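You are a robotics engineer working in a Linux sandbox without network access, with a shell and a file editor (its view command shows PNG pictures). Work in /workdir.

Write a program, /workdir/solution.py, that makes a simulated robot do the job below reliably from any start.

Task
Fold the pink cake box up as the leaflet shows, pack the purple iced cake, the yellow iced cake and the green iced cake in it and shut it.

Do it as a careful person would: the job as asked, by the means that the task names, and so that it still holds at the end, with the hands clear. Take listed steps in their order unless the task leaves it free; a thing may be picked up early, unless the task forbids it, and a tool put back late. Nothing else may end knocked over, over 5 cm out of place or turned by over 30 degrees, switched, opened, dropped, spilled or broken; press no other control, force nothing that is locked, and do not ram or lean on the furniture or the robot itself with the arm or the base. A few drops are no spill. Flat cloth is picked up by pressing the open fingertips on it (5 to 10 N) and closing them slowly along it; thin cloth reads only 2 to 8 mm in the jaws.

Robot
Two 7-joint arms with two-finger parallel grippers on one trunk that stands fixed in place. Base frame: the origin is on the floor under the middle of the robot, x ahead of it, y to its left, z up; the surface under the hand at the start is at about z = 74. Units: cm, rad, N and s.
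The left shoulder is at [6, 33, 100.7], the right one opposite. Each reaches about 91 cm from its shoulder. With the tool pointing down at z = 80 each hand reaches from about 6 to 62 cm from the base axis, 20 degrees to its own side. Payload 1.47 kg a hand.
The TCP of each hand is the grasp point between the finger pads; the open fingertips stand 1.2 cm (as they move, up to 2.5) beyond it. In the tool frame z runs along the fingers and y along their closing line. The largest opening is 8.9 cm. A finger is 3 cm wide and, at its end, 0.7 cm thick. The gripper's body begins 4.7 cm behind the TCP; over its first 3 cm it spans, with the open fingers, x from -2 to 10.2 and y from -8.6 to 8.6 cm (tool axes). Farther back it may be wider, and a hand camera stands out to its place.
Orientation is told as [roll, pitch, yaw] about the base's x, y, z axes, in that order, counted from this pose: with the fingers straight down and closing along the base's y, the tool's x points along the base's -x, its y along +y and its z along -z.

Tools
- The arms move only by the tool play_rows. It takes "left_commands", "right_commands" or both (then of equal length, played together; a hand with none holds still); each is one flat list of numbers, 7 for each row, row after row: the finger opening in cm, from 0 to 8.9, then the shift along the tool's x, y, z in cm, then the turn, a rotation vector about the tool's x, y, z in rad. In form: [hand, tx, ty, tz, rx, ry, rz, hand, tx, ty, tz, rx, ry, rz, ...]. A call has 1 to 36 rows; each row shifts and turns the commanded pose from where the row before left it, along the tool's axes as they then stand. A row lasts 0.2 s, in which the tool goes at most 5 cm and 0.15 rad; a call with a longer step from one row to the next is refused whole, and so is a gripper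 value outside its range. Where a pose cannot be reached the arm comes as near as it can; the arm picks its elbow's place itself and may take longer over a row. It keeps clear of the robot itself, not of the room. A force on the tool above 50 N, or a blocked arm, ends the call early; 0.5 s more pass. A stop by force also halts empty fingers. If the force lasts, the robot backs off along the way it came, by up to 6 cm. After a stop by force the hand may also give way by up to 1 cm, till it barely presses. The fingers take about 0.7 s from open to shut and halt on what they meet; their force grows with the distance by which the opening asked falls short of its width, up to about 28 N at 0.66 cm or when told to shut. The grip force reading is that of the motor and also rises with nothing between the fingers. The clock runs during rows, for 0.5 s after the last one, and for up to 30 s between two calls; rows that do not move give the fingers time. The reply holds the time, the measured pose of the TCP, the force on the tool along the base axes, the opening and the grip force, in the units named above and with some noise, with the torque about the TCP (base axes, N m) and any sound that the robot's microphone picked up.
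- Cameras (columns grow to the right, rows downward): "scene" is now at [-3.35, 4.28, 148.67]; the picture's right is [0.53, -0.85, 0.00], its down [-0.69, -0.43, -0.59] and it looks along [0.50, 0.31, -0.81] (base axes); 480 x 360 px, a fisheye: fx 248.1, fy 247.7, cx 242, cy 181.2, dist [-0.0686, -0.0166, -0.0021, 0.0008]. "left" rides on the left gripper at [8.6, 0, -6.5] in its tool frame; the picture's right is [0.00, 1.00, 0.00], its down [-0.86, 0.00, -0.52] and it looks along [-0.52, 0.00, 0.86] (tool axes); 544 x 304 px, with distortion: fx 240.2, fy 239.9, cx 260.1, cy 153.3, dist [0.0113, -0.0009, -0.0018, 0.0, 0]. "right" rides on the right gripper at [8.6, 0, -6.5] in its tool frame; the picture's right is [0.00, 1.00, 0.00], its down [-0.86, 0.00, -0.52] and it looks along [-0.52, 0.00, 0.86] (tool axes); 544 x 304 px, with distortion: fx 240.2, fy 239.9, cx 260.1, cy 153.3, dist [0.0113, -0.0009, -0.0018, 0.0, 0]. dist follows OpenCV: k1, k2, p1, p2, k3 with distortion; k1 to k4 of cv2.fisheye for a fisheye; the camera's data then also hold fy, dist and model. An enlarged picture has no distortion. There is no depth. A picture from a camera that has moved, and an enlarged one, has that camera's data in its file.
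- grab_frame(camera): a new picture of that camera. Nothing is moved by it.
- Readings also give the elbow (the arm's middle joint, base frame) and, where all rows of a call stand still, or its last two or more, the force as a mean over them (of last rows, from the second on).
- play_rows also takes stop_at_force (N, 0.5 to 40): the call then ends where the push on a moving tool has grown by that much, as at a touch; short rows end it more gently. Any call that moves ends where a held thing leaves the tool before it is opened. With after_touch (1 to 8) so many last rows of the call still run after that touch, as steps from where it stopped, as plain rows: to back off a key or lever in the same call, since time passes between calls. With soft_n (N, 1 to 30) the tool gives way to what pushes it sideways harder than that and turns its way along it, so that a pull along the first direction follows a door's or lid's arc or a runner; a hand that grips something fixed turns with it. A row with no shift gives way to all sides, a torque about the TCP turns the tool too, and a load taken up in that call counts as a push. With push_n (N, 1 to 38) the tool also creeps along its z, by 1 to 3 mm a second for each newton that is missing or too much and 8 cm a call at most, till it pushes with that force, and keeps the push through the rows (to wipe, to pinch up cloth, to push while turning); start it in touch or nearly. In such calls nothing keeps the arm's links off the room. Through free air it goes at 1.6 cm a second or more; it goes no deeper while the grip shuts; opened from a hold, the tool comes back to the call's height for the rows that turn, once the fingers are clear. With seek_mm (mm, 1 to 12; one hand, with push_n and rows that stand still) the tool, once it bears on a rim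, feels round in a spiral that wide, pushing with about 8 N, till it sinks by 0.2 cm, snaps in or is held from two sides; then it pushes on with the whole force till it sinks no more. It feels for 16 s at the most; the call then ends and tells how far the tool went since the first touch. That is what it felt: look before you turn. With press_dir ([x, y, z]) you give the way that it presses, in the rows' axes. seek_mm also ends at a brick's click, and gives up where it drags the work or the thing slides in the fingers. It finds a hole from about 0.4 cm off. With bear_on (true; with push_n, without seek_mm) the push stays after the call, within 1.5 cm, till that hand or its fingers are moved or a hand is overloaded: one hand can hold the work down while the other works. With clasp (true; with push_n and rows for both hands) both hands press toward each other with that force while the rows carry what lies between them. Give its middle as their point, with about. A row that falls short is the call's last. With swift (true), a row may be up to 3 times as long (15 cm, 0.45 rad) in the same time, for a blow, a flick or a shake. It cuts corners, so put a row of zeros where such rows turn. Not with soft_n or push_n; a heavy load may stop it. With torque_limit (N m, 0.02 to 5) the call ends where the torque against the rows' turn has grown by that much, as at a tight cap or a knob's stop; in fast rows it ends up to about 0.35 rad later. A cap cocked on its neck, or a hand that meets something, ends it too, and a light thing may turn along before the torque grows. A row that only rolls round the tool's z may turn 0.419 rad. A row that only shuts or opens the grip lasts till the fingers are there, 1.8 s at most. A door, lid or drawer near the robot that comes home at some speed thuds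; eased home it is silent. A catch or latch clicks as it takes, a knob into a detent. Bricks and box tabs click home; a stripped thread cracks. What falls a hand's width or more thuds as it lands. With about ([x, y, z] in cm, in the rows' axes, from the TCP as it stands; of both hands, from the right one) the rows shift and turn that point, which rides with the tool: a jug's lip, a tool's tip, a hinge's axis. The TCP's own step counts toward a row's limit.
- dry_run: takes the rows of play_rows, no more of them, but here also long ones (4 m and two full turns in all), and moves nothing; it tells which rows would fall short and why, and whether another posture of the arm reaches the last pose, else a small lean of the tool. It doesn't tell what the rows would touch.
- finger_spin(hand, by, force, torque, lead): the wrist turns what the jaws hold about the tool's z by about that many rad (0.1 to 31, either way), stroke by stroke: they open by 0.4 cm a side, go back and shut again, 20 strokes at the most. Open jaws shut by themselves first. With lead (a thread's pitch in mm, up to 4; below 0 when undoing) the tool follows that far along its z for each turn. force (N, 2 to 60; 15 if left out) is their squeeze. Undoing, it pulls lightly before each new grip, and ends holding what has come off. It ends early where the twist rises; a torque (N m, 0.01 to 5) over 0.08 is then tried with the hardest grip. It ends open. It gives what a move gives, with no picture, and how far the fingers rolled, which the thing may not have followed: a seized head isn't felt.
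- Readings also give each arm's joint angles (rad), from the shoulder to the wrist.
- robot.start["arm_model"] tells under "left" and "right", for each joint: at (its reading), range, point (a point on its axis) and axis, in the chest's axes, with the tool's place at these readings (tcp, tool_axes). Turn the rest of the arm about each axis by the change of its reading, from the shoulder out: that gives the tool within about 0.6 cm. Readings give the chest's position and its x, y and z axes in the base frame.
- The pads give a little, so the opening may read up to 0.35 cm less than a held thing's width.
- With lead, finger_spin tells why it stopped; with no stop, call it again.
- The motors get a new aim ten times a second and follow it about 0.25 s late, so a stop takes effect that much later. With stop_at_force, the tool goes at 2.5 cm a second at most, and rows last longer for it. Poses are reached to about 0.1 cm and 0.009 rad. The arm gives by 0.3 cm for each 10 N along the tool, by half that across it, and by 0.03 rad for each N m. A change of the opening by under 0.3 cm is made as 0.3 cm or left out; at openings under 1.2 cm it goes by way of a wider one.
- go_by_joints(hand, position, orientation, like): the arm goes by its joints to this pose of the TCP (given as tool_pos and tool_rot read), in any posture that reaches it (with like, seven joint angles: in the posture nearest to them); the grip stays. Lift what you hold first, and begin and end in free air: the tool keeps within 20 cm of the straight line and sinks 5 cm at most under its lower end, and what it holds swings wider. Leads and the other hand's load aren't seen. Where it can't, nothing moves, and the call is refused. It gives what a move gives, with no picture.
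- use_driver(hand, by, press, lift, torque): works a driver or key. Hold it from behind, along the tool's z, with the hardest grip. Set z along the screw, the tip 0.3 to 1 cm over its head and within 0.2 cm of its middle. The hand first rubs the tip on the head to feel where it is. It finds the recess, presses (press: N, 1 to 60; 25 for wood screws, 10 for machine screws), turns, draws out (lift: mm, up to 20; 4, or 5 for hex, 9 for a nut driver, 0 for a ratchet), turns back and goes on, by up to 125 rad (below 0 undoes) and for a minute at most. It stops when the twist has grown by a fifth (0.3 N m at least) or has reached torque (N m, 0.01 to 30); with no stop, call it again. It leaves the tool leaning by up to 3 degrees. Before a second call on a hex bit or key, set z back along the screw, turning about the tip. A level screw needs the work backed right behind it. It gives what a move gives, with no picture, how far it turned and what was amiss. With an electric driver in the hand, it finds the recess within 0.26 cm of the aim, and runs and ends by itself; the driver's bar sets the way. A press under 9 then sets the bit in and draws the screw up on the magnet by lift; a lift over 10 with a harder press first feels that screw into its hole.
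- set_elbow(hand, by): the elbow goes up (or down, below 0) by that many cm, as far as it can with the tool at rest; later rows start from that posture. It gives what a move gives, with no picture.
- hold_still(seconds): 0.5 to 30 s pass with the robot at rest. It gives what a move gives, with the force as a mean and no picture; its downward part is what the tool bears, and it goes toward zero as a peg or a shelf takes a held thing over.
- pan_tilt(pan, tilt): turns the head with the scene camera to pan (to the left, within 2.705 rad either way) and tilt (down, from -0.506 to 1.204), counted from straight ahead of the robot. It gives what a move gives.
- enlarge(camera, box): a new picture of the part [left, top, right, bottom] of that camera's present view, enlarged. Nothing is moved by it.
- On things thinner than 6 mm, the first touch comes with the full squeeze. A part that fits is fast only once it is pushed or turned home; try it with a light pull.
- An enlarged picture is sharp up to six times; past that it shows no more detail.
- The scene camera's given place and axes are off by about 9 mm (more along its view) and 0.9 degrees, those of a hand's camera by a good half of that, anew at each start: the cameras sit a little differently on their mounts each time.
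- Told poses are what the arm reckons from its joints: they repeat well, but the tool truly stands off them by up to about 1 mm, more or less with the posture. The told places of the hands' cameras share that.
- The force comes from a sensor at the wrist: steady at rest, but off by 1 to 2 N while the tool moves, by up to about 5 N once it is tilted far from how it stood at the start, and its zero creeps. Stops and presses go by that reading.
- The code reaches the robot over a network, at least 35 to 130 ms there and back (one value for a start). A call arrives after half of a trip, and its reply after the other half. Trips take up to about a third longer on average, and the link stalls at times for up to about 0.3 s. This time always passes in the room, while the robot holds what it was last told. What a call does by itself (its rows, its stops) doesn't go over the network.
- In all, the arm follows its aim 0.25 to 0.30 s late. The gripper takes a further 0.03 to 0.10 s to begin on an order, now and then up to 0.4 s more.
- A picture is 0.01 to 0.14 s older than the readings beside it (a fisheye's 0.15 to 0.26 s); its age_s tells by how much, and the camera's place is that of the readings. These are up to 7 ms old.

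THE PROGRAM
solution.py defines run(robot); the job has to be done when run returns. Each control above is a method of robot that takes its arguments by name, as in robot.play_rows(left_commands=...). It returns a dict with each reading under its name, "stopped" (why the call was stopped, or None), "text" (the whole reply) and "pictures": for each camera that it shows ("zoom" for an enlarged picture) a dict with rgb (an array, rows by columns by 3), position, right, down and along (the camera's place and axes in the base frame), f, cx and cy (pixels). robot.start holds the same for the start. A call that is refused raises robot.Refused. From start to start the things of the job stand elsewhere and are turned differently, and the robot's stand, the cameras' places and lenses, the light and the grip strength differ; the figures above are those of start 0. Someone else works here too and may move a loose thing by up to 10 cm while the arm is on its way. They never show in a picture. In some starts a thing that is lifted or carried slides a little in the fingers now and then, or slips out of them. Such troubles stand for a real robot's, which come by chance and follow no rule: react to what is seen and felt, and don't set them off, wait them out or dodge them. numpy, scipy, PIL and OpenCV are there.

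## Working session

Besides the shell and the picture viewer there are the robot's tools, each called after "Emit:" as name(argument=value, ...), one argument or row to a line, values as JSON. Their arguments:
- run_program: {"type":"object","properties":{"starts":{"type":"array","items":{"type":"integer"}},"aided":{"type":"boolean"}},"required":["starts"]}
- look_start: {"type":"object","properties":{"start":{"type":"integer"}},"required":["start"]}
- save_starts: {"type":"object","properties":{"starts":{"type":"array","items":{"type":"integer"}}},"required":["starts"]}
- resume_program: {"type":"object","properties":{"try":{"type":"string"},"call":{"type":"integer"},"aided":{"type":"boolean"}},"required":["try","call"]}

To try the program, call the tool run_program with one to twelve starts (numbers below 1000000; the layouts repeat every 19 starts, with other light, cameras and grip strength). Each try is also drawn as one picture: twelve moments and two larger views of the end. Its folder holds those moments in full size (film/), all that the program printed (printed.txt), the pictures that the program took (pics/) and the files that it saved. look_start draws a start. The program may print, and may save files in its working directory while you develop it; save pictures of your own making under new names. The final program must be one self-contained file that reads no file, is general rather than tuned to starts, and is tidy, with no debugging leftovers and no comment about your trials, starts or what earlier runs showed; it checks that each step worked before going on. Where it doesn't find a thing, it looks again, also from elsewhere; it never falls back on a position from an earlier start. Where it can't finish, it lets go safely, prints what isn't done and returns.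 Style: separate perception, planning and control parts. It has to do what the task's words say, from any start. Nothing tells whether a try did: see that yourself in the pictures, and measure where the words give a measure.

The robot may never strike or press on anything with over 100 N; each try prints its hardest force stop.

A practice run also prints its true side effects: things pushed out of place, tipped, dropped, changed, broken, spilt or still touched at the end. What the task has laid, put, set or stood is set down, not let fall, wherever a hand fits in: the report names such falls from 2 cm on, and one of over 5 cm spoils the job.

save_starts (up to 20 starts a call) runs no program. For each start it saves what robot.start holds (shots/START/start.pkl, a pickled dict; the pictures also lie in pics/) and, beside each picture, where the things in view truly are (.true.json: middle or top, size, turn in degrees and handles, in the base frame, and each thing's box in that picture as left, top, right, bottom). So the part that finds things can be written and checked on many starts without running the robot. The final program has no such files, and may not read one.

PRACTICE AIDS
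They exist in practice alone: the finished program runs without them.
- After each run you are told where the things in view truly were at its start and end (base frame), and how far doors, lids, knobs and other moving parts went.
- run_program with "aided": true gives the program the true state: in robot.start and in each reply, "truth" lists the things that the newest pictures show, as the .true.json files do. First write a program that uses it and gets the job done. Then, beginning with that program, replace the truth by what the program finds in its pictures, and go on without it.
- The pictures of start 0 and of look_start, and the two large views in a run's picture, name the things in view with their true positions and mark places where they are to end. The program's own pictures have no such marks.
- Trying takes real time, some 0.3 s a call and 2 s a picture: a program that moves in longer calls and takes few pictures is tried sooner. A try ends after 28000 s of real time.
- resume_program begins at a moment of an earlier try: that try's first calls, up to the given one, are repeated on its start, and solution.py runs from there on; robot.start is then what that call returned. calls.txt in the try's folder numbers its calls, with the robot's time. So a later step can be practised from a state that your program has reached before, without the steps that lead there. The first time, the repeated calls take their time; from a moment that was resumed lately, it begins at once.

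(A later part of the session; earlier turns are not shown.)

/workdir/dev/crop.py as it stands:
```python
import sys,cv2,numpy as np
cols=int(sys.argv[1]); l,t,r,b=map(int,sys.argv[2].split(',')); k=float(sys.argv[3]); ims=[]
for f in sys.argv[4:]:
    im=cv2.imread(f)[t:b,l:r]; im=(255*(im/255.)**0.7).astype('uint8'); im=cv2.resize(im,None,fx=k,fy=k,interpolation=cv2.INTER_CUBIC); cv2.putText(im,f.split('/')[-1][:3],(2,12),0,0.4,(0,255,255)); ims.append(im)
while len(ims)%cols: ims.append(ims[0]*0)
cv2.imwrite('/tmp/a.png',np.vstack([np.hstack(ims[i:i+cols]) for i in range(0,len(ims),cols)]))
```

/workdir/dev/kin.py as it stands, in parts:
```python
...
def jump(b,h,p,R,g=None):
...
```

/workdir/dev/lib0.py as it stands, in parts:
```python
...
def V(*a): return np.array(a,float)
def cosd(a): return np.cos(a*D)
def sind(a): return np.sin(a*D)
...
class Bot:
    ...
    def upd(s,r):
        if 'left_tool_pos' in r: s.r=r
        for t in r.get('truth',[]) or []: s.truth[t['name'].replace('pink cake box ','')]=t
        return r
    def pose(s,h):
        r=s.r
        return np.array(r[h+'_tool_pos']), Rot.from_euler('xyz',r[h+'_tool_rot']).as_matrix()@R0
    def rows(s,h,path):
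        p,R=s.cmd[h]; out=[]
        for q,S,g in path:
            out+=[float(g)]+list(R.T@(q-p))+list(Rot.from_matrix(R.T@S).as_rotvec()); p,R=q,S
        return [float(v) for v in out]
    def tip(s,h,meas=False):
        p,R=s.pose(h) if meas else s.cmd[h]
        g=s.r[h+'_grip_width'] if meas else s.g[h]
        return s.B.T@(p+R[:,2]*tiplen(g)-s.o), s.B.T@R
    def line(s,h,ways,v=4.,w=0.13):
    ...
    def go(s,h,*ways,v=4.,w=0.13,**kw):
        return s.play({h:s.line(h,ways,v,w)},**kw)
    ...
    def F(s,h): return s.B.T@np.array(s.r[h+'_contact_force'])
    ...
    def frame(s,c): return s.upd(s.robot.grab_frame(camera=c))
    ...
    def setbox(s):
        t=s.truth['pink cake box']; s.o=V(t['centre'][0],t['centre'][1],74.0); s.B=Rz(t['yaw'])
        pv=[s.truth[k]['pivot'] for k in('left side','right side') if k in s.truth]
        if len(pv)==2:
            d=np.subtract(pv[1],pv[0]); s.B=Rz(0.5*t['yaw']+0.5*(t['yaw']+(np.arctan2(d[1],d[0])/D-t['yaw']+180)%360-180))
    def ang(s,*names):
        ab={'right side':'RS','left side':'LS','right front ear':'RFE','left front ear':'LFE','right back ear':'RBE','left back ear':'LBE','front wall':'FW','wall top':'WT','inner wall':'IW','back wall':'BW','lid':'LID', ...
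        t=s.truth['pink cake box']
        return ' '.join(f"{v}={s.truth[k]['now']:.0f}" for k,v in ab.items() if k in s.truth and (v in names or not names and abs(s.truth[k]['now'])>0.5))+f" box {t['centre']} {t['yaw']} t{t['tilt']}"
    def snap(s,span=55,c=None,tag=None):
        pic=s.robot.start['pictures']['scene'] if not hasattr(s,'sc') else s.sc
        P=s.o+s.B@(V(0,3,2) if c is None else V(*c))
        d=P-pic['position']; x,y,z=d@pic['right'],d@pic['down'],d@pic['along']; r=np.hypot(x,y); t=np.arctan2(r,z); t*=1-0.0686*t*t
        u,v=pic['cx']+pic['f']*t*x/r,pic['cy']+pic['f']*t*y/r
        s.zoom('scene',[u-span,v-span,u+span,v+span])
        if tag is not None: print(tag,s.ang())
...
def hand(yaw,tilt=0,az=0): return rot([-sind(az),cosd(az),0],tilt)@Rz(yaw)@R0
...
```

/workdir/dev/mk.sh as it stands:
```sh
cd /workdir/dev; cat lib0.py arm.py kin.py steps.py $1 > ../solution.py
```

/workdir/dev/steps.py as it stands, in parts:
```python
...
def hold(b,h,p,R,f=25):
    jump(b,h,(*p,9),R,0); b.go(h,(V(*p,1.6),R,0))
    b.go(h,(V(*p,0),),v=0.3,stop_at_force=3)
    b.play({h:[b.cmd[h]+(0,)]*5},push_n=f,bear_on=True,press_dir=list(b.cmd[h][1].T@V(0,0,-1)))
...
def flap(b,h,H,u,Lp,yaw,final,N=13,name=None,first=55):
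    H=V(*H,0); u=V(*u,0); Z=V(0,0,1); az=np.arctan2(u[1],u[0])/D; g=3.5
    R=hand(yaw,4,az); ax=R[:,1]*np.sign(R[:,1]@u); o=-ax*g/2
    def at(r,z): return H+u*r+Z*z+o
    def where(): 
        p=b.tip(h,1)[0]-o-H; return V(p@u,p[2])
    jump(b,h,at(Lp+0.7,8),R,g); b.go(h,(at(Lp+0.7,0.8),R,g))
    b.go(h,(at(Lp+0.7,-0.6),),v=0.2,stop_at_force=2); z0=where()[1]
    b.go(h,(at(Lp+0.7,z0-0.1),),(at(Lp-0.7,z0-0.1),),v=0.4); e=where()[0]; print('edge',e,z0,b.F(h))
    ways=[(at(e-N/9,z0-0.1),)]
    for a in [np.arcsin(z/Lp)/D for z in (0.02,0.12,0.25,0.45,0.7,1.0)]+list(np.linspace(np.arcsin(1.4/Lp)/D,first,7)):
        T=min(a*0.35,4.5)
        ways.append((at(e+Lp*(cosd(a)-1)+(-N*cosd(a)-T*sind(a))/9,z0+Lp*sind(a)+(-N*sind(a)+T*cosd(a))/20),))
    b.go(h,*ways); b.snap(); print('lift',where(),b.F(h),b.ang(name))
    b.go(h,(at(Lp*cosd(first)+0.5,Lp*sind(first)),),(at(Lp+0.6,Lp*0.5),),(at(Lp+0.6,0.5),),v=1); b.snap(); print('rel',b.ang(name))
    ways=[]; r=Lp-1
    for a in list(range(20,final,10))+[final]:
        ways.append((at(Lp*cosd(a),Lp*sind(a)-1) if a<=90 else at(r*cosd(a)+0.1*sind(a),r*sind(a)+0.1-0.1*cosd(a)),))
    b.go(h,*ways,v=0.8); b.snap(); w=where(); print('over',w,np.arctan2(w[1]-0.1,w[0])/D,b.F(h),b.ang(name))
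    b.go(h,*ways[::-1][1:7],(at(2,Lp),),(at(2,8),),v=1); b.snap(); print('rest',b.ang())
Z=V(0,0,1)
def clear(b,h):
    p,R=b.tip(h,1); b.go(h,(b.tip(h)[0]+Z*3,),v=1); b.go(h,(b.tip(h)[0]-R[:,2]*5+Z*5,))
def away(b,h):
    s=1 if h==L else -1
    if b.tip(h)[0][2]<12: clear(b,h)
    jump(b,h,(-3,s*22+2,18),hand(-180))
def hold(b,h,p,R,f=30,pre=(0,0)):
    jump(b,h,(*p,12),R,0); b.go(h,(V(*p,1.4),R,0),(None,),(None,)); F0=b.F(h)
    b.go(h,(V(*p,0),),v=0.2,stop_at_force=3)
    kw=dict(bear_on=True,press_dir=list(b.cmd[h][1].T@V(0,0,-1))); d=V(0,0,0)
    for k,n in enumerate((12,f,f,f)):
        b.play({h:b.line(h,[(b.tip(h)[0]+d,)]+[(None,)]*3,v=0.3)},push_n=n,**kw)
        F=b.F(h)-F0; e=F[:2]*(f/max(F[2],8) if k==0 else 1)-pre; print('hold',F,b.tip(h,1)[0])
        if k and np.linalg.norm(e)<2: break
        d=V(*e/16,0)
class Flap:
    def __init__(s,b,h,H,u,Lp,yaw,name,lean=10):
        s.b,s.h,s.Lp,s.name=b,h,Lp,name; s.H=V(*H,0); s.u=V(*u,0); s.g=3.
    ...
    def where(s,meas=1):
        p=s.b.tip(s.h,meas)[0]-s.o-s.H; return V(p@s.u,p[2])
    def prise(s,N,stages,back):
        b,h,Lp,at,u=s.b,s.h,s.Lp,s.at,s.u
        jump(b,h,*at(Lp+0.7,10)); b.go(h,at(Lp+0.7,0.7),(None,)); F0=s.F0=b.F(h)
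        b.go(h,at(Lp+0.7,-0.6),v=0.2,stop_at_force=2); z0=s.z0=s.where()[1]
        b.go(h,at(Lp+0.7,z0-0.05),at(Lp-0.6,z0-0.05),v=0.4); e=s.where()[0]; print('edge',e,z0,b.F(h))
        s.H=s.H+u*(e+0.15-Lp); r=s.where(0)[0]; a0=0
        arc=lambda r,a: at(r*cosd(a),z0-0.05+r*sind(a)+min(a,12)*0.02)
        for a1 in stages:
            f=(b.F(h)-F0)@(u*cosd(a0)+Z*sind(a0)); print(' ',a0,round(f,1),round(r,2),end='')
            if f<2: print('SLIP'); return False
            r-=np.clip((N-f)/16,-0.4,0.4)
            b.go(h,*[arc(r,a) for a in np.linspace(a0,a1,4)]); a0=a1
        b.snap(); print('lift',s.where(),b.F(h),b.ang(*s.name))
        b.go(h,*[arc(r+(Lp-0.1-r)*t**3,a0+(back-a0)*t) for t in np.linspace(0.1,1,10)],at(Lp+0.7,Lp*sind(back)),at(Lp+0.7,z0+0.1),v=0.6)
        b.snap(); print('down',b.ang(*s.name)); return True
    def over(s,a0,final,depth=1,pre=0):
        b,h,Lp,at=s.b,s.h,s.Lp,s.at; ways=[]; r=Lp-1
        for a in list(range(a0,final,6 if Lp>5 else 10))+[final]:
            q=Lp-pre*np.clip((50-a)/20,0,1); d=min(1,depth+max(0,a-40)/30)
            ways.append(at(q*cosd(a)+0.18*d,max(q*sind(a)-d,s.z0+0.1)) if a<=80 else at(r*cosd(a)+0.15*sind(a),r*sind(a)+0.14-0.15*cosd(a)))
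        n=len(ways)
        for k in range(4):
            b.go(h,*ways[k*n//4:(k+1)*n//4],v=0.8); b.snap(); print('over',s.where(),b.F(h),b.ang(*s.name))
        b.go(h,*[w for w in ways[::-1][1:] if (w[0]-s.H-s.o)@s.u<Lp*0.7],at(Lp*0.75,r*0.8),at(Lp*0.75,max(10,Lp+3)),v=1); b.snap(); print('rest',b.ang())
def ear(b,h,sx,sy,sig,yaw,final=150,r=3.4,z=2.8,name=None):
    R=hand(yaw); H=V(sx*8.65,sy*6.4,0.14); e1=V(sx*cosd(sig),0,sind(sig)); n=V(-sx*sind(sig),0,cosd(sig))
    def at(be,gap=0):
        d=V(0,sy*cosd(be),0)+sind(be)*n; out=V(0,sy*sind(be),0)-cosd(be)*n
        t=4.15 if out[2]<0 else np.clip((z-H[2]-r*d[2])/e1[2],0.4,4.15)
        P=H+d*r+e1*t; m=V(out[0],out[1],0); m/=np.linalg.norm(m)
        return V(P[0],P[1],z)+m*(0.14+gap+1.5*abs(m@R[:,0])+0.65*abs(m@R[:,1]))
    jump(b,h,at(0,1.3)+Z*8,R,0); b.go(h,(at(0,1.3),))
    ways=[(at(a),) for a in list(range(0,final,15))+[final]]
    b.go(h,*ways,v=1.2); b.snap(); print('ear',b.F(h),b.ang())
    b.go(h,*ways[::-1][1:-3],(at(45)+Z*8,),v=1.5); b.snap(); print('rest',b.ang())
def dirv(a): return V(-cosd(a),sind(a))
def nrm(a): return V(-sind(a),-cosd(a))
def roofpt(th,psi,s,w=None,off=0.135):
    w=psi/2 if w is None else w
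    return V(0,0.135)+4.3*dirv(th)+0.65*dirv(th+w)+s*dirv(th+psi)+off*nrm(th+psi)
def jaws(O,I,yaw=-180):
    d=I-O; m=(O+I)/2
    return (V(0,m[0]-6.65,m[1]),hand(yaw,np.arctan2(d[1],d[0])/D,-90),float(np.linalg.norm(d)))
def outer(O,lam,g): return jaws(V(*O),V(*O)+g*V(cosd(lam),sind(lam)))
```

Emit:
resume_program(
  try="028_start18",
  call=153,
  aided=true,
)

```text
start 18: the program ran to its end; ended at 268 s after 34 calls; force stops 0; side effects: cake box is still touched; cake box front is still touched; cake box inner is still touched; picture: runs/030_start18/film.png
truly, at the start (base frame, cm): pink cake box middle [47.5, 12.4, 74.1], turned -70.0 degrees; purple iced cake middle [45.3, 31.1, 75.2], turned -51.0 degrees; pink cake box inside top [47.7, 12.4, 74.3], turned -70.0 degrees; yellow iced cake middle [38.7, 41.2, 75.2], turned -82.0 degrees; green iced cake middle [50.7, -7.1, 75.2], turned -174.0 degrees; pink cake box left back ear middle [52.0, 25.5, 74.1], turned to 0.0 degrees (shut 90.0, open 0.0); pink cake box left side middle [43.8, 22.5, 74.1], turned to 0.0 degrees (shut 90.0, open 0.0); pink cake box left lid wing middle [60.5, 27.6, 74.1], turned to 0.0 degrees (shut 90.0, open 0.0); pink cake box right front ear middle [42.8, -0.9, 74.1], turned to -0.0 degrees (shut 90.0, open 0.0); pink cake box left front ear middle [35.3, 19.4, 74.1], turned to -0.0 degrees (shut 90.0, open 0.0); pink cake box right side middle [51.3, 2.2, 74.1], turned to 0.0 degrees (shut 90.0, open 0.0); pink cake box front wall middle [39.2, 9.3, 74.1], turned to -0.0 degrees (shut 90.0, open 0.0); pink cake box wall top middle [36.9, 8.5, 74.1], turned to -0.0 degrees (shut 90.0, open 0.0); pink cake box inner wall middle [34.6, 7.6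, 74.1], turned to 0.0 degrees (shut 90.0, open 0.0); pink cake box right back ear middle [59.5, 5.3, 74.1], turned to 0.0 degrees (shut 90.0, open 0.0); pink cake box back wall middle [55.8, 15.4, 74.1], turned to -0.0 degrees (shut 90.0, open 0.0)
truly, at the end (base frame, cm): pink cake box middle [47.2, 3.0, 74.1], turned -1.0 degrees; purple iced cake middle [47.9, 41.0, 75.2], turned -51.0 degrees; pink cake box inside top [47.2, 3.2, 74.3], turned -1.0 degrees; yellow iced cake middle [38.7, 41.2, 75.2], turned -82.0 degrees; green iced cake middle [30.9, -28.0, 75.2], turned -174.0 degrees; pink cake box inner wall middle [47.2, -2.1, 78.3], turned to 18.4 degrees (shut 90.0, open 0.0); pink cake box wall top middle [47.1, -4.6, 78.4], turned to 91.4 degrees (shut 90.0, open 0.0); pink cake box front wall middle [47.1, -4.3, 76.2], turned to 73.1 degrees (shut 90.0, open 0.0); pink cake box back wall middle [47.3, 11.8, 74.1], turned to 0.3 degrees (shut 90.0, open 0.0); pink cake box left front ear middle [41.2, -3.3, 76.3], turned to 88.7 degrees (shut 90.0, open 0.0); pink cake box right front ear middle [53.1, -3.2, 76.3], turned to 93.3 degrees (shut 90.0, open 0.0); pink cake box right back ear middle [53.5, 9.8, 76.2], turned to 77.3 degrees (shut 90.0, open 0.0); pink cake box left back ear middle [41.0, 9.9, 76.3], turned to 77.6 degrees (shut 90.0, open 0.0); pink cake box right side middle [55.8, 2.9, 76.3], turned to 90.7 degrees (shut 90.0, open 0.0); pink cake box left side middle [38.6, 3.1, 76.3], turned to 90.5 degrees (shut 90.0, open 0.0); pink cake box lid middle [47.4, 20.1, 74.2], turned to -0.1 degrees (shut 90.0, open 0.0)
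truly, parts that move: pink cake box left back ear turns from 90 (shut) to 0 (open) degrees: 0 at the start, 0 to 77.7 on the way, 77.6 at the end; pink cake box left side turns from 90 (shut) to 0 (open) degrees: 0 at the start, 0 to 91.8 on the way, 90.5 at the end; pink cake box left lid wing turns from 90 (shut) to 0 (open) degrees: 0 at the start, 0 to 0 on the way, 0 at the end; pink cake box right front ear turns from 90 (shut) to 0 (open) degrees: -0 at the start, -0 to 127.6 on the way, 93.3 at the end; pink cake box left front ear turns from 90 (shut) to 0 (open) degrees: -0 at the start, -0 to 124.3 on the way, 88.7 at the end; pink cake box right side turns from 90 (shut) to 0 (open) degrees: 0 at the start, 0 to 92.2 on the way, 90.7 at the end; pink cake box front wall turns from 90 (shut) to 0 (open) degrees: -0 at the start, -0.1 to 92.5 on the way, 73.1 at the end; pink cake box wall top turns from 90 (shut) to 0 (open) degrees: -0 at the start, -0 to 108 on the way, 91.4 at the end
start RS=62 LS=64 RFE=75 LFE=76 RBE=77 LBE=78 FW=1 WT=53 IW=4 box [47.2, 3.0, 74.1] -1.0 t0
in [-0.16 -2.8  -1.1 ] [-0.02 -0.09 -0.06] 7.48 RS=62 RFE=75 FW=1 WT=54 IW=4 b
lift [-0.54 -4.01 -0.6 ] [-0.04 -0.16  0.03] 7.51 RS=62 RFE=75 FW=51 WT=64 IW=4 b
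rest [ 0.11 -0.8  -0.9 ] [-0.02  0.01  0.04] 7.45 RS=62 RFE=75 FW=22 WT=54 IW=4 b
8 [ 0.11 -0.5  -0.9 ] [-0.01  0.02 -0.02] 7.45 RS=62 RFE=75 FW=22 WT=54 IW=4 b
25 [ 0.84 -2.79 -1.2 ] [ 0.02 -0.13  0.  ] 7.48 RS=62 RFE=75 FW=29 WT=54 IW=4 b
45 [-0.04 -4.3  -1.2 ] [-0.02 -0.13 -0.06] 7.51 RS=62 RFE=75 FW=45 WT=54 IW=4 b
70 [ 0.07 -4.9  -3.1 ] [-0.02 -0.21 -0.15] 7.51 RS=62 RFE=79 FW=64 WT=52 IW=4 b
100 [-0.3  -6.71 -0.3 ] [ 0.02 -0.25  0.  ] 7.57 RS=63 RFE=109 FW=92 WT=43 IW=3 b
70 [-1.3  -6.72  4.1 ] [ 0.04 -0.36  0.37] 5.28 RS=67 RFE=106 FW=81 WT=65 IW=8 b
85 [-0.54 -3.91  3.8 ] [ 0.05 -0.11  0.31] 5.16 RS=73 RFE=116 FW=82 WT=72 IW=11 b
100 [-0.03  1.8   2.5 ] [0.04 0.13 0.26] 4.99 RS=82 RFE=128 FW=84 WT=79 IW=14 b
120 [-0.21  0.6   2.8 ] [0.03 0.18 0.36] 4.87 RS=92 RFE=126 FW=82 WT=89 IW=14 b
140 [0.71 6.31 3.3 ] [0.03 0.48 0.5 ] 4.87 RS=92 RFE=125 FW=82 WT=89 IW=15 b
160 [-1.26  3.98  7.7 ] [0.04 0.59 0.66] 4.84 RS=92 RFE=123 FW=80 WT=89 IW=17 b
175 [-1.66  4.18  9.6 ] [0.03 0.43 0.69] 4.81 RS=91 RFE=93 FW=73 WT=91 IW=18 b
```

```bash
cd /workdir; python dev/crop.py 4 280,130,480,400 1.6 $(ls runs/030_start18/pics/*zoom.png | tail -8); grep -n enlarge runs/030_start18/calls.txt | tail -9
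```

```text
171:171 254.1 s enlarge
173:173 255.3 s enlarge
175:175 257.3 s enlarge
177:177 259.6 s enlarge
179:179 261.5 s enlarge
181:181 263.3 s enlarge
183:183 264.9 s enlarge
185:185 266.3 s enlarge
187:187 267.5 s enlarge
```

View /tmp/a.png

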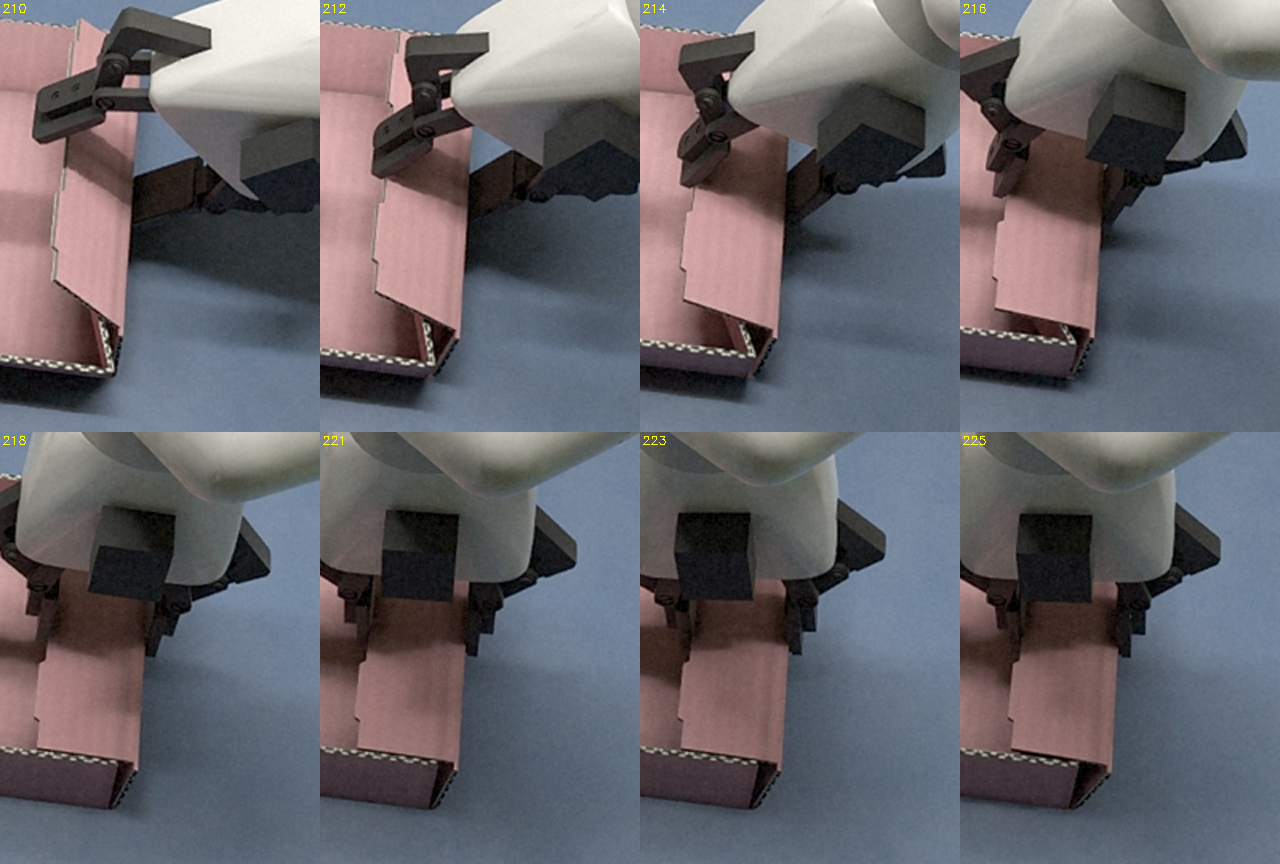

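```bash
cd /workdir; cat > dev/e14.py <<'EOF'
def run(robot):
    b=Bot(robot); b.o=V(0,0,74); b.g[L]=0; b.g[Rr]=7.5
    b.sc=b.frame('scene')['pictures']['scene']
    b.setbox(); b.snap(tag='start')
    h=Rr; N=('RS','RFE','FW','WT','IW')
    def rep(tag): b.snap(); print(tag,b.F(h),b.tip(h,1)[0]-b.tip(h)[0],b.r['right_grip_width'],b.ang(*N)[:-28])
    C=V(0,0.135); G=7.5
    O=C+3.2*dirv(96)+0.135*nrm(96)
    b.go(h,outer(O,55,G),outer(O,64,G),v=0.5); rep('up')
    b.go(h,outer(O,64,4.3),(None,),(None,)); rep('close')
    for psi,s in ((70,2.9),(85,2.9),(100,2.9),(120,2.9),(140,2.8),(160,2.6),(178,2.4)):
        O=V(0.1,np.interp(psi,(100,175),(3.3,2.3)))
        b.go(h,jaws(O,roofpt(90,psi,s,w=min(psi*0.85,90))),(None,),(None,),v=0.5,w=0.06); rep(psi)
EOF
sh dev/mk.sh e14.py
```

```text
(no output)
```

Emit:
resume_program(
  try="030_start18",
  call=170,
  aided=true,
)

```text
start 18: the program ran to its end; ended at 272 s after 22 calls; force stops 1, the hardest at 50 N; side effects: cake box is still touched; cake box inner is still touched; picture: runs/031_start18/film.png
truly, at the start (base frame, cm): pink cake box middle [47.5, 12.4, 74.1], turned -70.0 degrees; purple iced cake middle [45.3, 31.1, 75.2], turned -51.0 degrees; pink cake box inside top [47.7, 12.4, 74.3], turned -70.0 degrees; yellow iced cake middle [38.7, 41.2, 75.2], turned -82.0 degrees; green iced cake middle [50.7, -7.1, 75.2], turned -174.0 degrees; pink cake box left back ear middle [52.0, 25.5, 74.1], turned to 0.0 degrees (shut 90.0, open 0.0); pink cake box left side middle [43.8, 22.5, 74.1], turned to 0.0 degrees (shut 90.0, open 0.0); pink cake box left lid wing middle [60.5, 27.6, 74.1], turned to 0.0 degrees (shut 90.0, open 0.0); pink cake box right front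 ear middle [42.8, -0.9, 74.1], turned to -0.0 degrees (shut 90.0, open 0.0); pink cake box left front ear middle [35.3, 19.4, 74.1], turned to -0.0 degrees (shut 90.0, open 0.0); pink cake box right side middle [51.3, 2.2, 74.1], turned to 0.0 degrees (shut 90.0, open 0.0); pink cake box front wall middle [39.2, 9.3, 74.1], turned to -0.0 degrees (shut 90.0, open 0.0); pink cake box wall top middle [36.9, 8.5, 74.1], turned to -0.0 degrees (shut 90.0, open 0.0); pink cake box inner wall middle [34.6, 7.6, 74.1], turned to 0.0 degrees (shut 90.0, open 0.0); pink cake box right back ear middle [59.5, 5.3, 74.1], turned to 0.0 degrees (shut 90.0, open 0.0); pink cake box back wall middle [55.8, 15.4, 74.1], turned to -0.0 degrees (shut 90.0, open 0.0)
truly, at the end (base frame, cm): pink cake box middle [47.3, 3.1, 74.1], turned 0.0 degrees; purple iced cake middle [47.9, 41.0, 75.2], turned -51.0 degrees; pink cake box inside top [47.3, 3.2, 74.3], turned 0.0 degrees; yellow iced cake middle [38.7, 41.2, 75.2], turned -82.0 degrees; green iced cake middle [30.9, -28.0, 75.2], turned -174.0 degrees; pink cake box inner wall middle [47.3, -0.4, 79.2], turned to 1.7 degrees (shut 90.0, open 0.0); pink cake box wall top middle [47.3, -2.8, 78.5], turned to 67.8 degrees (shut 90.0, open 0.0); pink cake box front wall middle [47.3, -3.4, 76.3], turned to 95.9 degrees (shut 90.0, open 0.0); pink cake box back wall middle [47.3, 11.9, 74.1], turned to 0.1 degrees (shut 90.0, open 0.0); pink cake box right back ear middle [54.1, 9.9, 76.8], turned to 77.2 degrees (shut 90.0, open 0.0); pink cake box left back ear middle [40.5, 10.0, 76.8], turned to 77.6 degrees (shut 90.0, open 0.0); pink cake box right front ear middle [54.3, -1.7, 76.7], turned to 127.0 degrees (shut 90.0,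 open 0.0); pink cake box left front ear middle [40.3, -1.6, 76.7], turned to 127.0 degrees (shut 90.0, open 0.0); pink cake box right side middle [56.4, 3.0, 76.3], turned to 77.3 degrees (shut 90.0, open 0.0); pink cake box left side middle [38.2, 3.1, 76.3], turned to 77.3 degrees (shut 90.0, open 0.0); pink cake box lid middle [47.4, 20.2, 74.2], turned to -0.1 degrees (shut 90.0, open 0.0)
truly, parts that move: pink cake box left back ear turns from 90 (shut) to 0 (open) degrees: 0 at the start, 0 to 77.6 on the way, 77.6 at the end; pink cake box left side turns from 90 (shut) to 0 (open) degrees: 0 at the start, 0 to 79.1 on the way, 77.3 at the end; pink cake box left lid wing turns from 90 (shut) to 0 (open) degrees: 0 at the start, 0 to 0 on the way, 0 at the end; pink cake box right front ear turns from 90 (shut) to 0 (open) degrees: -0 at the start, -0 to 133.5 on the way, 127 at the end; pink cake box left front ear turns from 90 (shut) to 0 (open) degrees: -0 at the start, -0 to 133 on the way, 127 at the end; pink cake box right side turns from 90 (shut) to 0 (open) degrees: 0 at the start, 0 to 78.8 on the way, 77.3 at the end; pink cake box front wall turns from 90 (shut) to 0 (open) degrees: -0 at the start, -0 to 97.1 on the way, 95.9 at the end; pink cake box wall top turns from 90 (shut) to 0 (open) degrees: -0 at the start, -0 to 75.1 on the way, 67.8 at the end
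start RS=62 LS=64 RFE=79 LFE=78 RBE=77 LBE=78 FW=64 WT=52 IW=4 box [47.2, 3.0, 74.1] -1.0 t0
up [-1.   -7.02 -0.5 ] [ 0.03 -0.04  0.12] 7.51 RS=63 RFE=110 FW=93 WT=42 IW=3 b
close [-0.53 -4.71  0.7 ] [0.05 0.08 0.19] 4.32 RS=65 RFE=113 FW=96 WT=40 IW=3 b
70 [ 0.94 -2.49  0.8 ] [0.03 0.17 0.2 ] 4.0 RS=69 RFE=120 FW=96 WT=53 IW=4 b
85 [-0.47 -1.81  4.8 ] [-0.01  0.26  0.42] 3.77 RS=75 RFE=128 FW=97 WT=61 IW=7 b
100 [-5.64 -3.98 16.9 ] [0.03 0.4  1.11] 3.65 RS=76 RFE=130 FW=97 WT=60 IW=11 b
  (left)120 [-7.81  0.59 27.8 ] [0.2  0.96 1.72] 3.19 RS=78 RFE=132 FW=96 WT=66 IW=9 b
140 [-8.1  -6.62 32.9 ] [0.25 0.36 1.7 ] 2.73 RS=79 RFE=134 FW=96 WT=75 IW=-3 
  (left)160 [-10.13 -11.85  44.  ] [0.53 0.51 2.07] 1.71 RS=78 RFE=130 FW=96 WT=69 IW=3 
  stopped: stopped in row 2 (right hand): the force on the tool passed its limit at 50 N (the readings are from after the stop) (hand on the other arm); the commanded pose is now the measured one
178 [ 0.02 -1.6   6.5 ] [ 0. -0. -0.] 0.84 RS=77 RFE=127 FW=96 WT=68 IW=2
```

```bash
cd /workdir; python dev/crop.py 4 180,80,480,400 1.2 $(ls runs/031_start18/pics/*zoom.png | tail -8)
```

```text
(no output)
```

View /tmp/a.png

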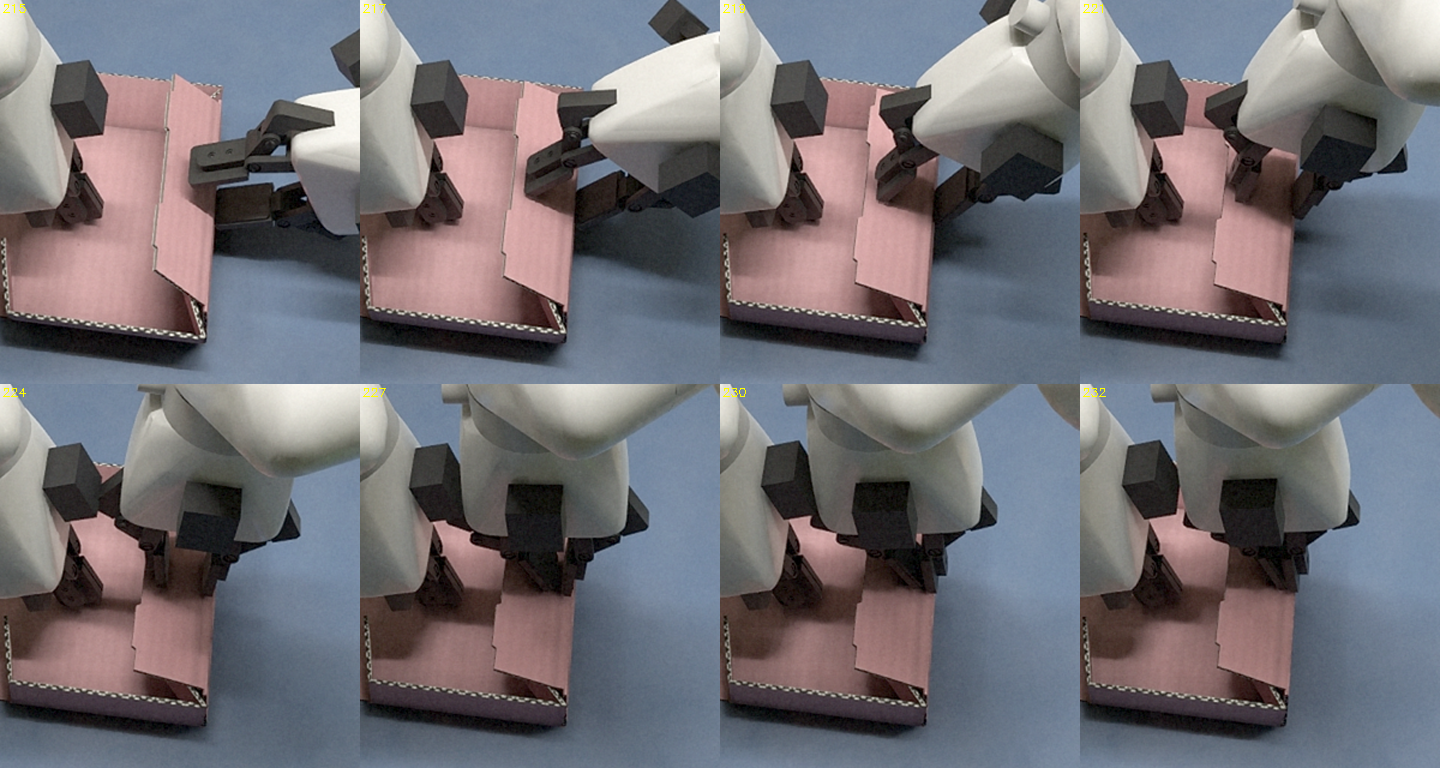

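```bash
cd /workdir; python - <<'EOF'
s=open('dev/steps.py').read()
s=s.replace("""def clear(b,h):
    p,R=b.tip(h,1); b.go(h,(b.tip(h)[0]+Z*3,),v=1); b.go(h,(b.tip(h)[0]-R[:,2]*5+Z*5,))""","""def clear(b,h):
    d=getattr(b,'shift',{}).pop(h,V(0,0,0)); p,R=b.tip(h)
    b.upd(b.robot.play_rows(**{h+'_commands':b.rows(h,b.line(h,[(p-d+Z*1.4,),(p-d+Z*4,)],v=0.7))})); b.cmd[h]=b.pose(h)
    b.go(h,(b.tip(h)[0]-R[:,2]*5+Z*5,))""")
s=s.replace("""        d=V(*e/16,0)
""","""        d=V(*e/16,0)
        if k<3: b.shift[h]=b.shift[h]+d
""").replace("""d=V(0,0,0)
    for k,n""","""d=V(0,0,0); b.shift={h:d}
    for k,n""").replace("; print('hold',F,b.tip(h,1)[0])","").replace("if k and np.linalg.norm(e)<2: break","if k and np.linalg.norm(e)<2: print('hold',F); break")
s=s.replace("; print(' ',a0,round(f,1),round(r,2),end='')","").replace("; print('edge',e,z0,b.F(h))","")
s=s.replace("""        n=len(ways)
        for k in range(4):
            b.go(h,*ways[k*n//4:(k+1)*n//4],v=0.8); b.snap(); print('over',s.where(),b.F(h),b.ang(*s.name))
""","""        b.go(h,*ways,v=0.8); b.snap(); print('over',s.where(),b.F(h),b.ang(*s.name))
""").replace("b.snap(); print('ear',b.F(h),b.ang())","").replace("b.go(h,*ways,v=1.2); ","b.go(h,*ways,v=1.2)")
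s+='''
def side(b,h,sx,yaw):
    f=Flap(b,h,(sx*8.65,0),(sx,0),4.3,yaw,('RS' if sx>0 else 'LS',))
    if not f.prise(11,(6,16,30,45,60),30): return False
    f.over(20,137); return True
def roll(b,h):
    N=('RS','RFE','FW','WT','IW')
    def rep(tag): b.snap(); print(tag,b.F(h),b.tip(h,1)[0]-b.tip(h)[0],b.r['right_grip_width'],b.ang(*N)[:-28])
    f=Flap(b,h,(0,-11.3),(0,-1),4.5,-180,N)
    if not f.prise(9,(6,16,30,45,62),28): return
    f.over(25,130)
    C=V(0,0.135); G=7.5
    jump(b,h,*outer((-10,8),40,G))
    b.go(h,outer((-9,0.65),40,G),outer((-4.6,0.65),40,G),v=1)
    b.go(h,*[outer(C+4.55*dirv(a),40-a/4,G) for a in (10,20,30,40,50,60)],v=0.5); rep('lift')
    b.go(h,*[outer(C+r*dirv(a),40-a/4,G) for a,r in ((45,4.6),(30,4.8),(20,5.3),(8,5.3))],v=0.8)
    b.go(h,*[outer(C+r*dirv(th)+0.135*nrm(th),lam,G) for th,r,lam in ((8,4,35),(25,3.5,35),(45,3.2,35),(70,3.2,45),(87,3.2,55),(87,3.2,66))],v=0.5); rep('up')
    shut(b,h)
def shut(b,h):
    N=('RS','RFE','FW','WT','IW'); C=V(0,0.135)
    def rep(tag): b.snap(); print(tag,b.F(h),b.tip(h,1)[0]-b.tip(h)[0],b.r['right_grip_width'],b.ang(*N)[:-28])
    O=C+3.2*dirv(85)+0.135*nrm(85)
    b.go(h,outer(O,66,4.4),(None,),(None,)); rep('close')
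    for psi,s in ((75,2.9),(90,2.9),(105,2.9),(120,2.9),(140,2.8),(160,2.6),(178,2.4)):
        th=np.interp(psi,(75,120,178),(81,79,88)); O=C+np.interp(psi,(100,175),(3.2,2.3))*dirv(th)+0.135*nrm(th)
        b.go(h,jaws(O,roofpt(th,psi,s,w=min(psi*0.85,90))),(None,),(None,),v=0.5,w=0.06); rep(psi)
        if np.linalg.norm(b.F(h))>20: break
'''
open('dev/steps.py','w').write(s)
EOF
cat > dev/e15.py <<'EOF'
def run(robot):
    b=Bot(robot); b.o=V(0,0,74)
    b.sc=b.frame('scene')['pictures']['scene']
    b.setbox(); b.snap(tag='start')
    away(b,Rr)
    hold(b,L,(0,0),hand(-180,40,75),pre=(5,0))
    if not side(b,Rr,-1,-270): return
    away(b,Rr); away(b,L); b.snap(); b.setbox()
    hold(b,Rr,(-1,0),hand(-30,45,-120),pre=(-5,0))
    if not side(b,L,1,-90): return
    ear(b,L,1,1,b.truth['right side']['now'],-90)
    ear(b,L,-1,1,b.truth['left side']['now'],-90)
    away(b,L); away(b,Rr); b.snap(); b.setbox()
    hold(b,L,(0,2.5),hand(-180,38,90))
    ear(b,Rr,1,-1,b.truth['right side']['now'],-270)
    ear(b,Rr,-1,-1,b.truth['left side']['now'],-270)
    roll(b,Rr)
EOF
sh dev/mk.sh e15.py
```

```text
(no output)
```

Emit:
resume_program(
  try="011_start18",
  call=45,
  aided=true,
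)

```text
start 18: the program ran to its end; ended at 283 s after 129 calls; force stops 0; side effects: cake box is still touched; cake box roll is still touched; cake box inner is still touched; picture: runs/032_start18/film.png
truly, at the start (base frame, cm): pink cake box middle [47.5, 12.4, 74.1], turned -70.0 degrees; purple iced cake middle [45.3, 31.1, 75.2], turned -51.0 degrees; pink cake box inside top [47.7, 12.4, 74.3], turned -70.0 degrees; yellow iced cake middle [38.7, 41.2, 75.2], turned -82.0 degrees; green iced cake middle [50.7, -7.1, 75.2], turned -174.0 degrees; pink cake box left back ear middle [52.0, 25.5, 74.1], turned to 0.0 degrees (shut 90.0, open 0.0); pink cake box left side middle [43.8, 22.5, 74.1], turned to 0.0 degrees (shut 90.0, open 0.0); pink cake box left lid wing middle [60.5, 27.6, 74.1], turned to 0.0 degrees (shut 90.0, open 0.0); pink cake box right front ear middle [42.8, -0.9, 74.1], turned to -0.0 degrees (shut 90.0, open 0.0); pink cake box left front ear middle [35.3, 19.4, 74.1], turned to -0.0 degrees (shut 90.0, open 0.0); pink cake box right side middle [51.3, 2.2, 74.1], turned to 0.0 degrees (shut 90.0, open 0.0); pink cake box front wall middle [39.2, 9.3, 74.1], turned to -0.0 degrees (shut 90.0, open 0.0); pink cake box wall top middle [36.9, 8.5, 74.1], turned to -0.0 degrees (shut 90.0, open 0.0); pink cake box inner wall middle [34.6, 7.6, 74.1], turned to 0.0 degrees (shut 90.0, open 0.0); pink cake box right back ear middle [59.5, 5.3, 74.1], turned to 0.0 degrees (shut 90.0, open 0.0); pink cake box back wall middle [55.8, 15.4, 74.1], turned to -0.0 degrees (shut 90.0, open 0.0)
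truly, at the end (base frame, cm): pink cake box middle [48.3, 3.2, 74.1], turned 0.0 degrees; purple iced cake middle [47.9, 41.0, 75.2], turned -51.0 degrees; pink cake box inside top [48.3, 3.4, 74.3], turned 0.0 degrees; yellow iced cake middle [38.7, 41.2, 75.2], turned -82.0 degrees; green iced cake middle [30.9, -28.0, 75.2], turned -174.0 degrees; pink cake box inner wall middle [48.3, -0.5, 78.4], turned to 6.6 degrees (shut 90.0, open 0.0); pink cake box wall top middle [48.3, -2.9, 78.5], turned to 84.5 degrees (shut 90.0, open 0.0); pink cake box front wall middle [48.3, -3.4, 76.3], turned to 91.8 degrees (shut 90.0, open 0.0); pink cake box back wall middle [48.3, 12.1, 74.1], turned to 0.2 degrees (shut 90.0, open 0.0); pink cake box right back ear middle [54.6, 10.2, 76.2], turned to 74.5 degrees (shut 90.0, open 0.0); pink cake box left back ear middle [42.1, 10.2, 76.2], turned to 74.6 degrees (shut 90.0, open 0.0); pink cake box right front ear middle [55.7, -0.7, 76.3], turned to 152.5 degrees (shut 90.0, open 0.0); pink cake box left front ear middle [41.2, -0.8, 76.3], turned to 147.0 degrees (shut 90.0, open 0.0); pink cake box right side middle [56.9, 3.2, 76.3], turned to 91.5 degrees (shut 90.0, open 0.0); pink cake box left side middle [39.7, 3.2, 76.3], turned to 91.0 degrees (shut 90.0, open 0.0); pink cake box lid middle [48.4, 20.4, 74.2], turned to -0.1 degrees (shut 90.0, open 0.0)
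truly, parts that move: pink cake box left back ear turns from 90 (shut) to 0 (open) degrees: 0 at the start, 0 to 147.3 on the way, 74.6 at the end; pink cake box left side turns from 90 (shut) to 0 (open) degrees: 0 at the start, -0.1 to 131.3 on the way, 91 at the end; pink cake box left lid wing turns from 90 (shut) to 0 (open) degrees: 0 at the start, 0 to 0.1 on the way, 0 at the end; pink cake box right front ear turns from 90 (shut) to 0 (open) degrees: -0 at the start, -0 to 152.5 on the way, 152.5 at the end; pink cake box left front ear turns from 90 (shut) to 0 (open) degrees: -0 at the start, -0 to 148.2 on the way, 147 at the end; pink cake box right side turns from 90 (shut) to 0 (open) degrees: 0 at the start, -0.1 to 129.3 on the way, 91.5 at the end; pink cake box front wall turns from 90 (shut) to 0 (open) degrees: -0 at the start, -0.1 to 91.8 on the way, 91.8 at the end; pink cake box wall top turns from 90 (shut) to 0 (open) degrees: -0 at the start, -0 to 106.7 on the way, 84.5 at the end
start  box [48.2, 3.1, 74.2] 0.0 t0
hold [ 4.5  0.4 27.6]
lift [2.41 3.38] [-12.2  -3.4   8.9] LS=52 box [48.2, 3.1, 74.1] 0.0 t0
down LS=15 box [48.2, 3.1, 74.1] 0.0 t0
over [-2.22  2.69] [-2.6 -0.5  2.9] LS=131 box [48.2, 3.1, 74.1] 0.0 t0
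rest LS=66 box [48.2, 3.1, 74.1] 0.0 t0
hold [-4.6   0.79 30.6 ]
lift [2.3  3.48] [ 9.4  -0.77  5.4 ] RS=54 box [48.2, 3.1, 74.1] 0.0 t0
down RS=15 box [48.2, 3.1, 74.1] 0.0 t0
over [-2.08  2.71] [1.8  1.11 3.1 ] RS=129 box [48.2, 3.1, 74.1] 0.0 t0
rest RS=65 LS=66 box [48.3, 3.1, 74.1] 0.0 t0
rest RS=61 LS=66 RBE=74 box [48.3, 3.1, 74.1] 0.0 t0
rest RS=61 LS=61 RBE=74 LBE=75 box [48.3, 3.1, 74.1] 0.0 t0
hold [-0.6 -0.9 29.5]
rest RS=60 LS=61 RFE=74 RBE=74 LBE=75 box [48.3, 3.1, 74.1] 0.0 t0
rest RS=60 LS=62 RFE=74 LFE=75 RBE=74 LBE=75 box [48.3, 3.1, 74.1] 0.0 t0
lift [2.23 3.85] [-1.5 -8.   4.8] RS=60 RFE=74 FW=-0 WT=39 IW=17 box [48.3, 3.2, 74.1] 0.0 t0
down RS=60 RFE=74 FW=-0 WT=10 IW=1 box [48.3, 3.2, 74.1] 0.0 t0
over [-1.97  2.98] [ 0.  -3.2  1.3] RS=60 RFE=74 FW=5 WT=107 IW=13 box [48.3, 3.2, 74.1] 0.0 t0
rest RS=60 LS=62 RFE=74 LFE=75 RBE=74 LBE=75 FW=1 WT=53 IW=4 box [48.3, 3.2, 74.1] 0.0 t0
lift [-0.6 -4.1 -0.5] [-0.01 -0.16  0.05] 7.51 RS=60 RFE=74 FW=48 WT=63 IW=4 
up [-0.4 -6.1 -0.6] [ 0.07 -0.29 -0.09] 7.51 RS=60 RFE=90 FW=76 WT=48 IW=4 
close [-0.3 -4.8  0.3] [ 0.04 -0.16  0.11] 4.44 RS=60 RFE=90 FW=78 WT=45 IW=3 
75 [ 0.  -2.4  1.8] [ 0.04 -0.01  0.11] 4.29 RS=62 RFE=107 FW=80 WT=65 IW=6 
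90 [-0.7 -0.2  5.8] [0.05 0.15 0.41] 4.03 RS=66 RFE=119 FW=83 WT=71 IW=7 
105 [-2.1  2.7 10.7] [0.08 0.51 0.83] 3.71 RS=71 RFE=130 FW=87 WT=74 IW=8 
120 [-3.2  5.4 15.3] [0.14 0.81 1.19] 3.48 RS=77 RFE=140 FW=90 WT=76 IW=8 
  (left)140 [-2.6  7.6 24.9] [0.35 1.19 1.7 ] 2.87 RS=92 RFE=152 FW=92 WT=84 IW=7
```

```bash
cd /workdir; python - <<'EOF'
s=open('dev/steps.py').read()
i=s.index("    b.go(h,*[outer(C+4.55*dirv(a),40-a/4,G) for a in (10,20,30,40,50,60)],v=0.5); rep('lift')")
s=s[:i]+'''    b.go(h,*[outer(C+4.55*dirv(a),40-a/4,G) for a in (10,20,30,40,50,60,70,80)],v=0.5); rep('lift')
    b.go(h,*[outer(C+r*dirv(a),40-a/4,G) for a,r in ((65,4.6),(50,4.7),(35,5.3),(25,6.5))],v=0.8); rep('rest')
    shut(b,h)
def inner(I,lam,g): return jaws(I-g*V(cosd(lam),sind(lam)),I)
def shut(b,h):
    N=('RS','RFE','FW','WT','IW'); C=V(0,0.135)
    def rep(tag): b.snap(); print(tag,b.F(h),b.tip(h,1)[0]-b.tip(h)[0],b.r['right_grip_width'],b.ang(*N)[:-28])
    P=lambda th,psi,s=2.9: roofpt(th,psi,s,w=min(psi*0.88,90))
    b.go(h,outer((-7,2.8),45,7.5),inner(P(31,57)-V(2.5,0),45,4.6),v=1.5); b.go(h,inner(P(31,57),50,4.6),v=0.5); rep('at')
    for th,psi,lam in ((45,66,50),(58,80,50),(60,100,45),(62,118,38),(72,118,28),(84,120,20)):
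        b.go(h,inner(P(th,psi),lam,4.6),v=0.4,w=0.06); rep((th,psi))
        if np.linalg.norm(b.F(h))>20: return
    for psi,s in ((130,2.9),(145,2.8),(160,2.6),(178,2.4)):
        th=np.interp(psi,(120,178),(84,89)); O=C+np.interp(psi,(120,175),(2.6,2.3))*dirv(th)+0.135*nrm(th)
        b.go(h,jaws(O,P(th,psi,s)),(None,),(None,),v=0.5,w=0.06); rep(psi)
        if np.linalg.norm(b.F(h))>20: break
'''
s=s.replace("f.over(20,137)","f.over(20,144)")
open('dev/steps.py','w').write(s)
s=open('dev/e15.py').read()
s=s.replace("['now'],-90)","['now'],-90,175)").replace("['now'],-270)","['now'],-270,125)")
open('dev/e15.py','w').write(s)
EOF
sh dev/mk.sh e15.py
```

```text
(no output)
```

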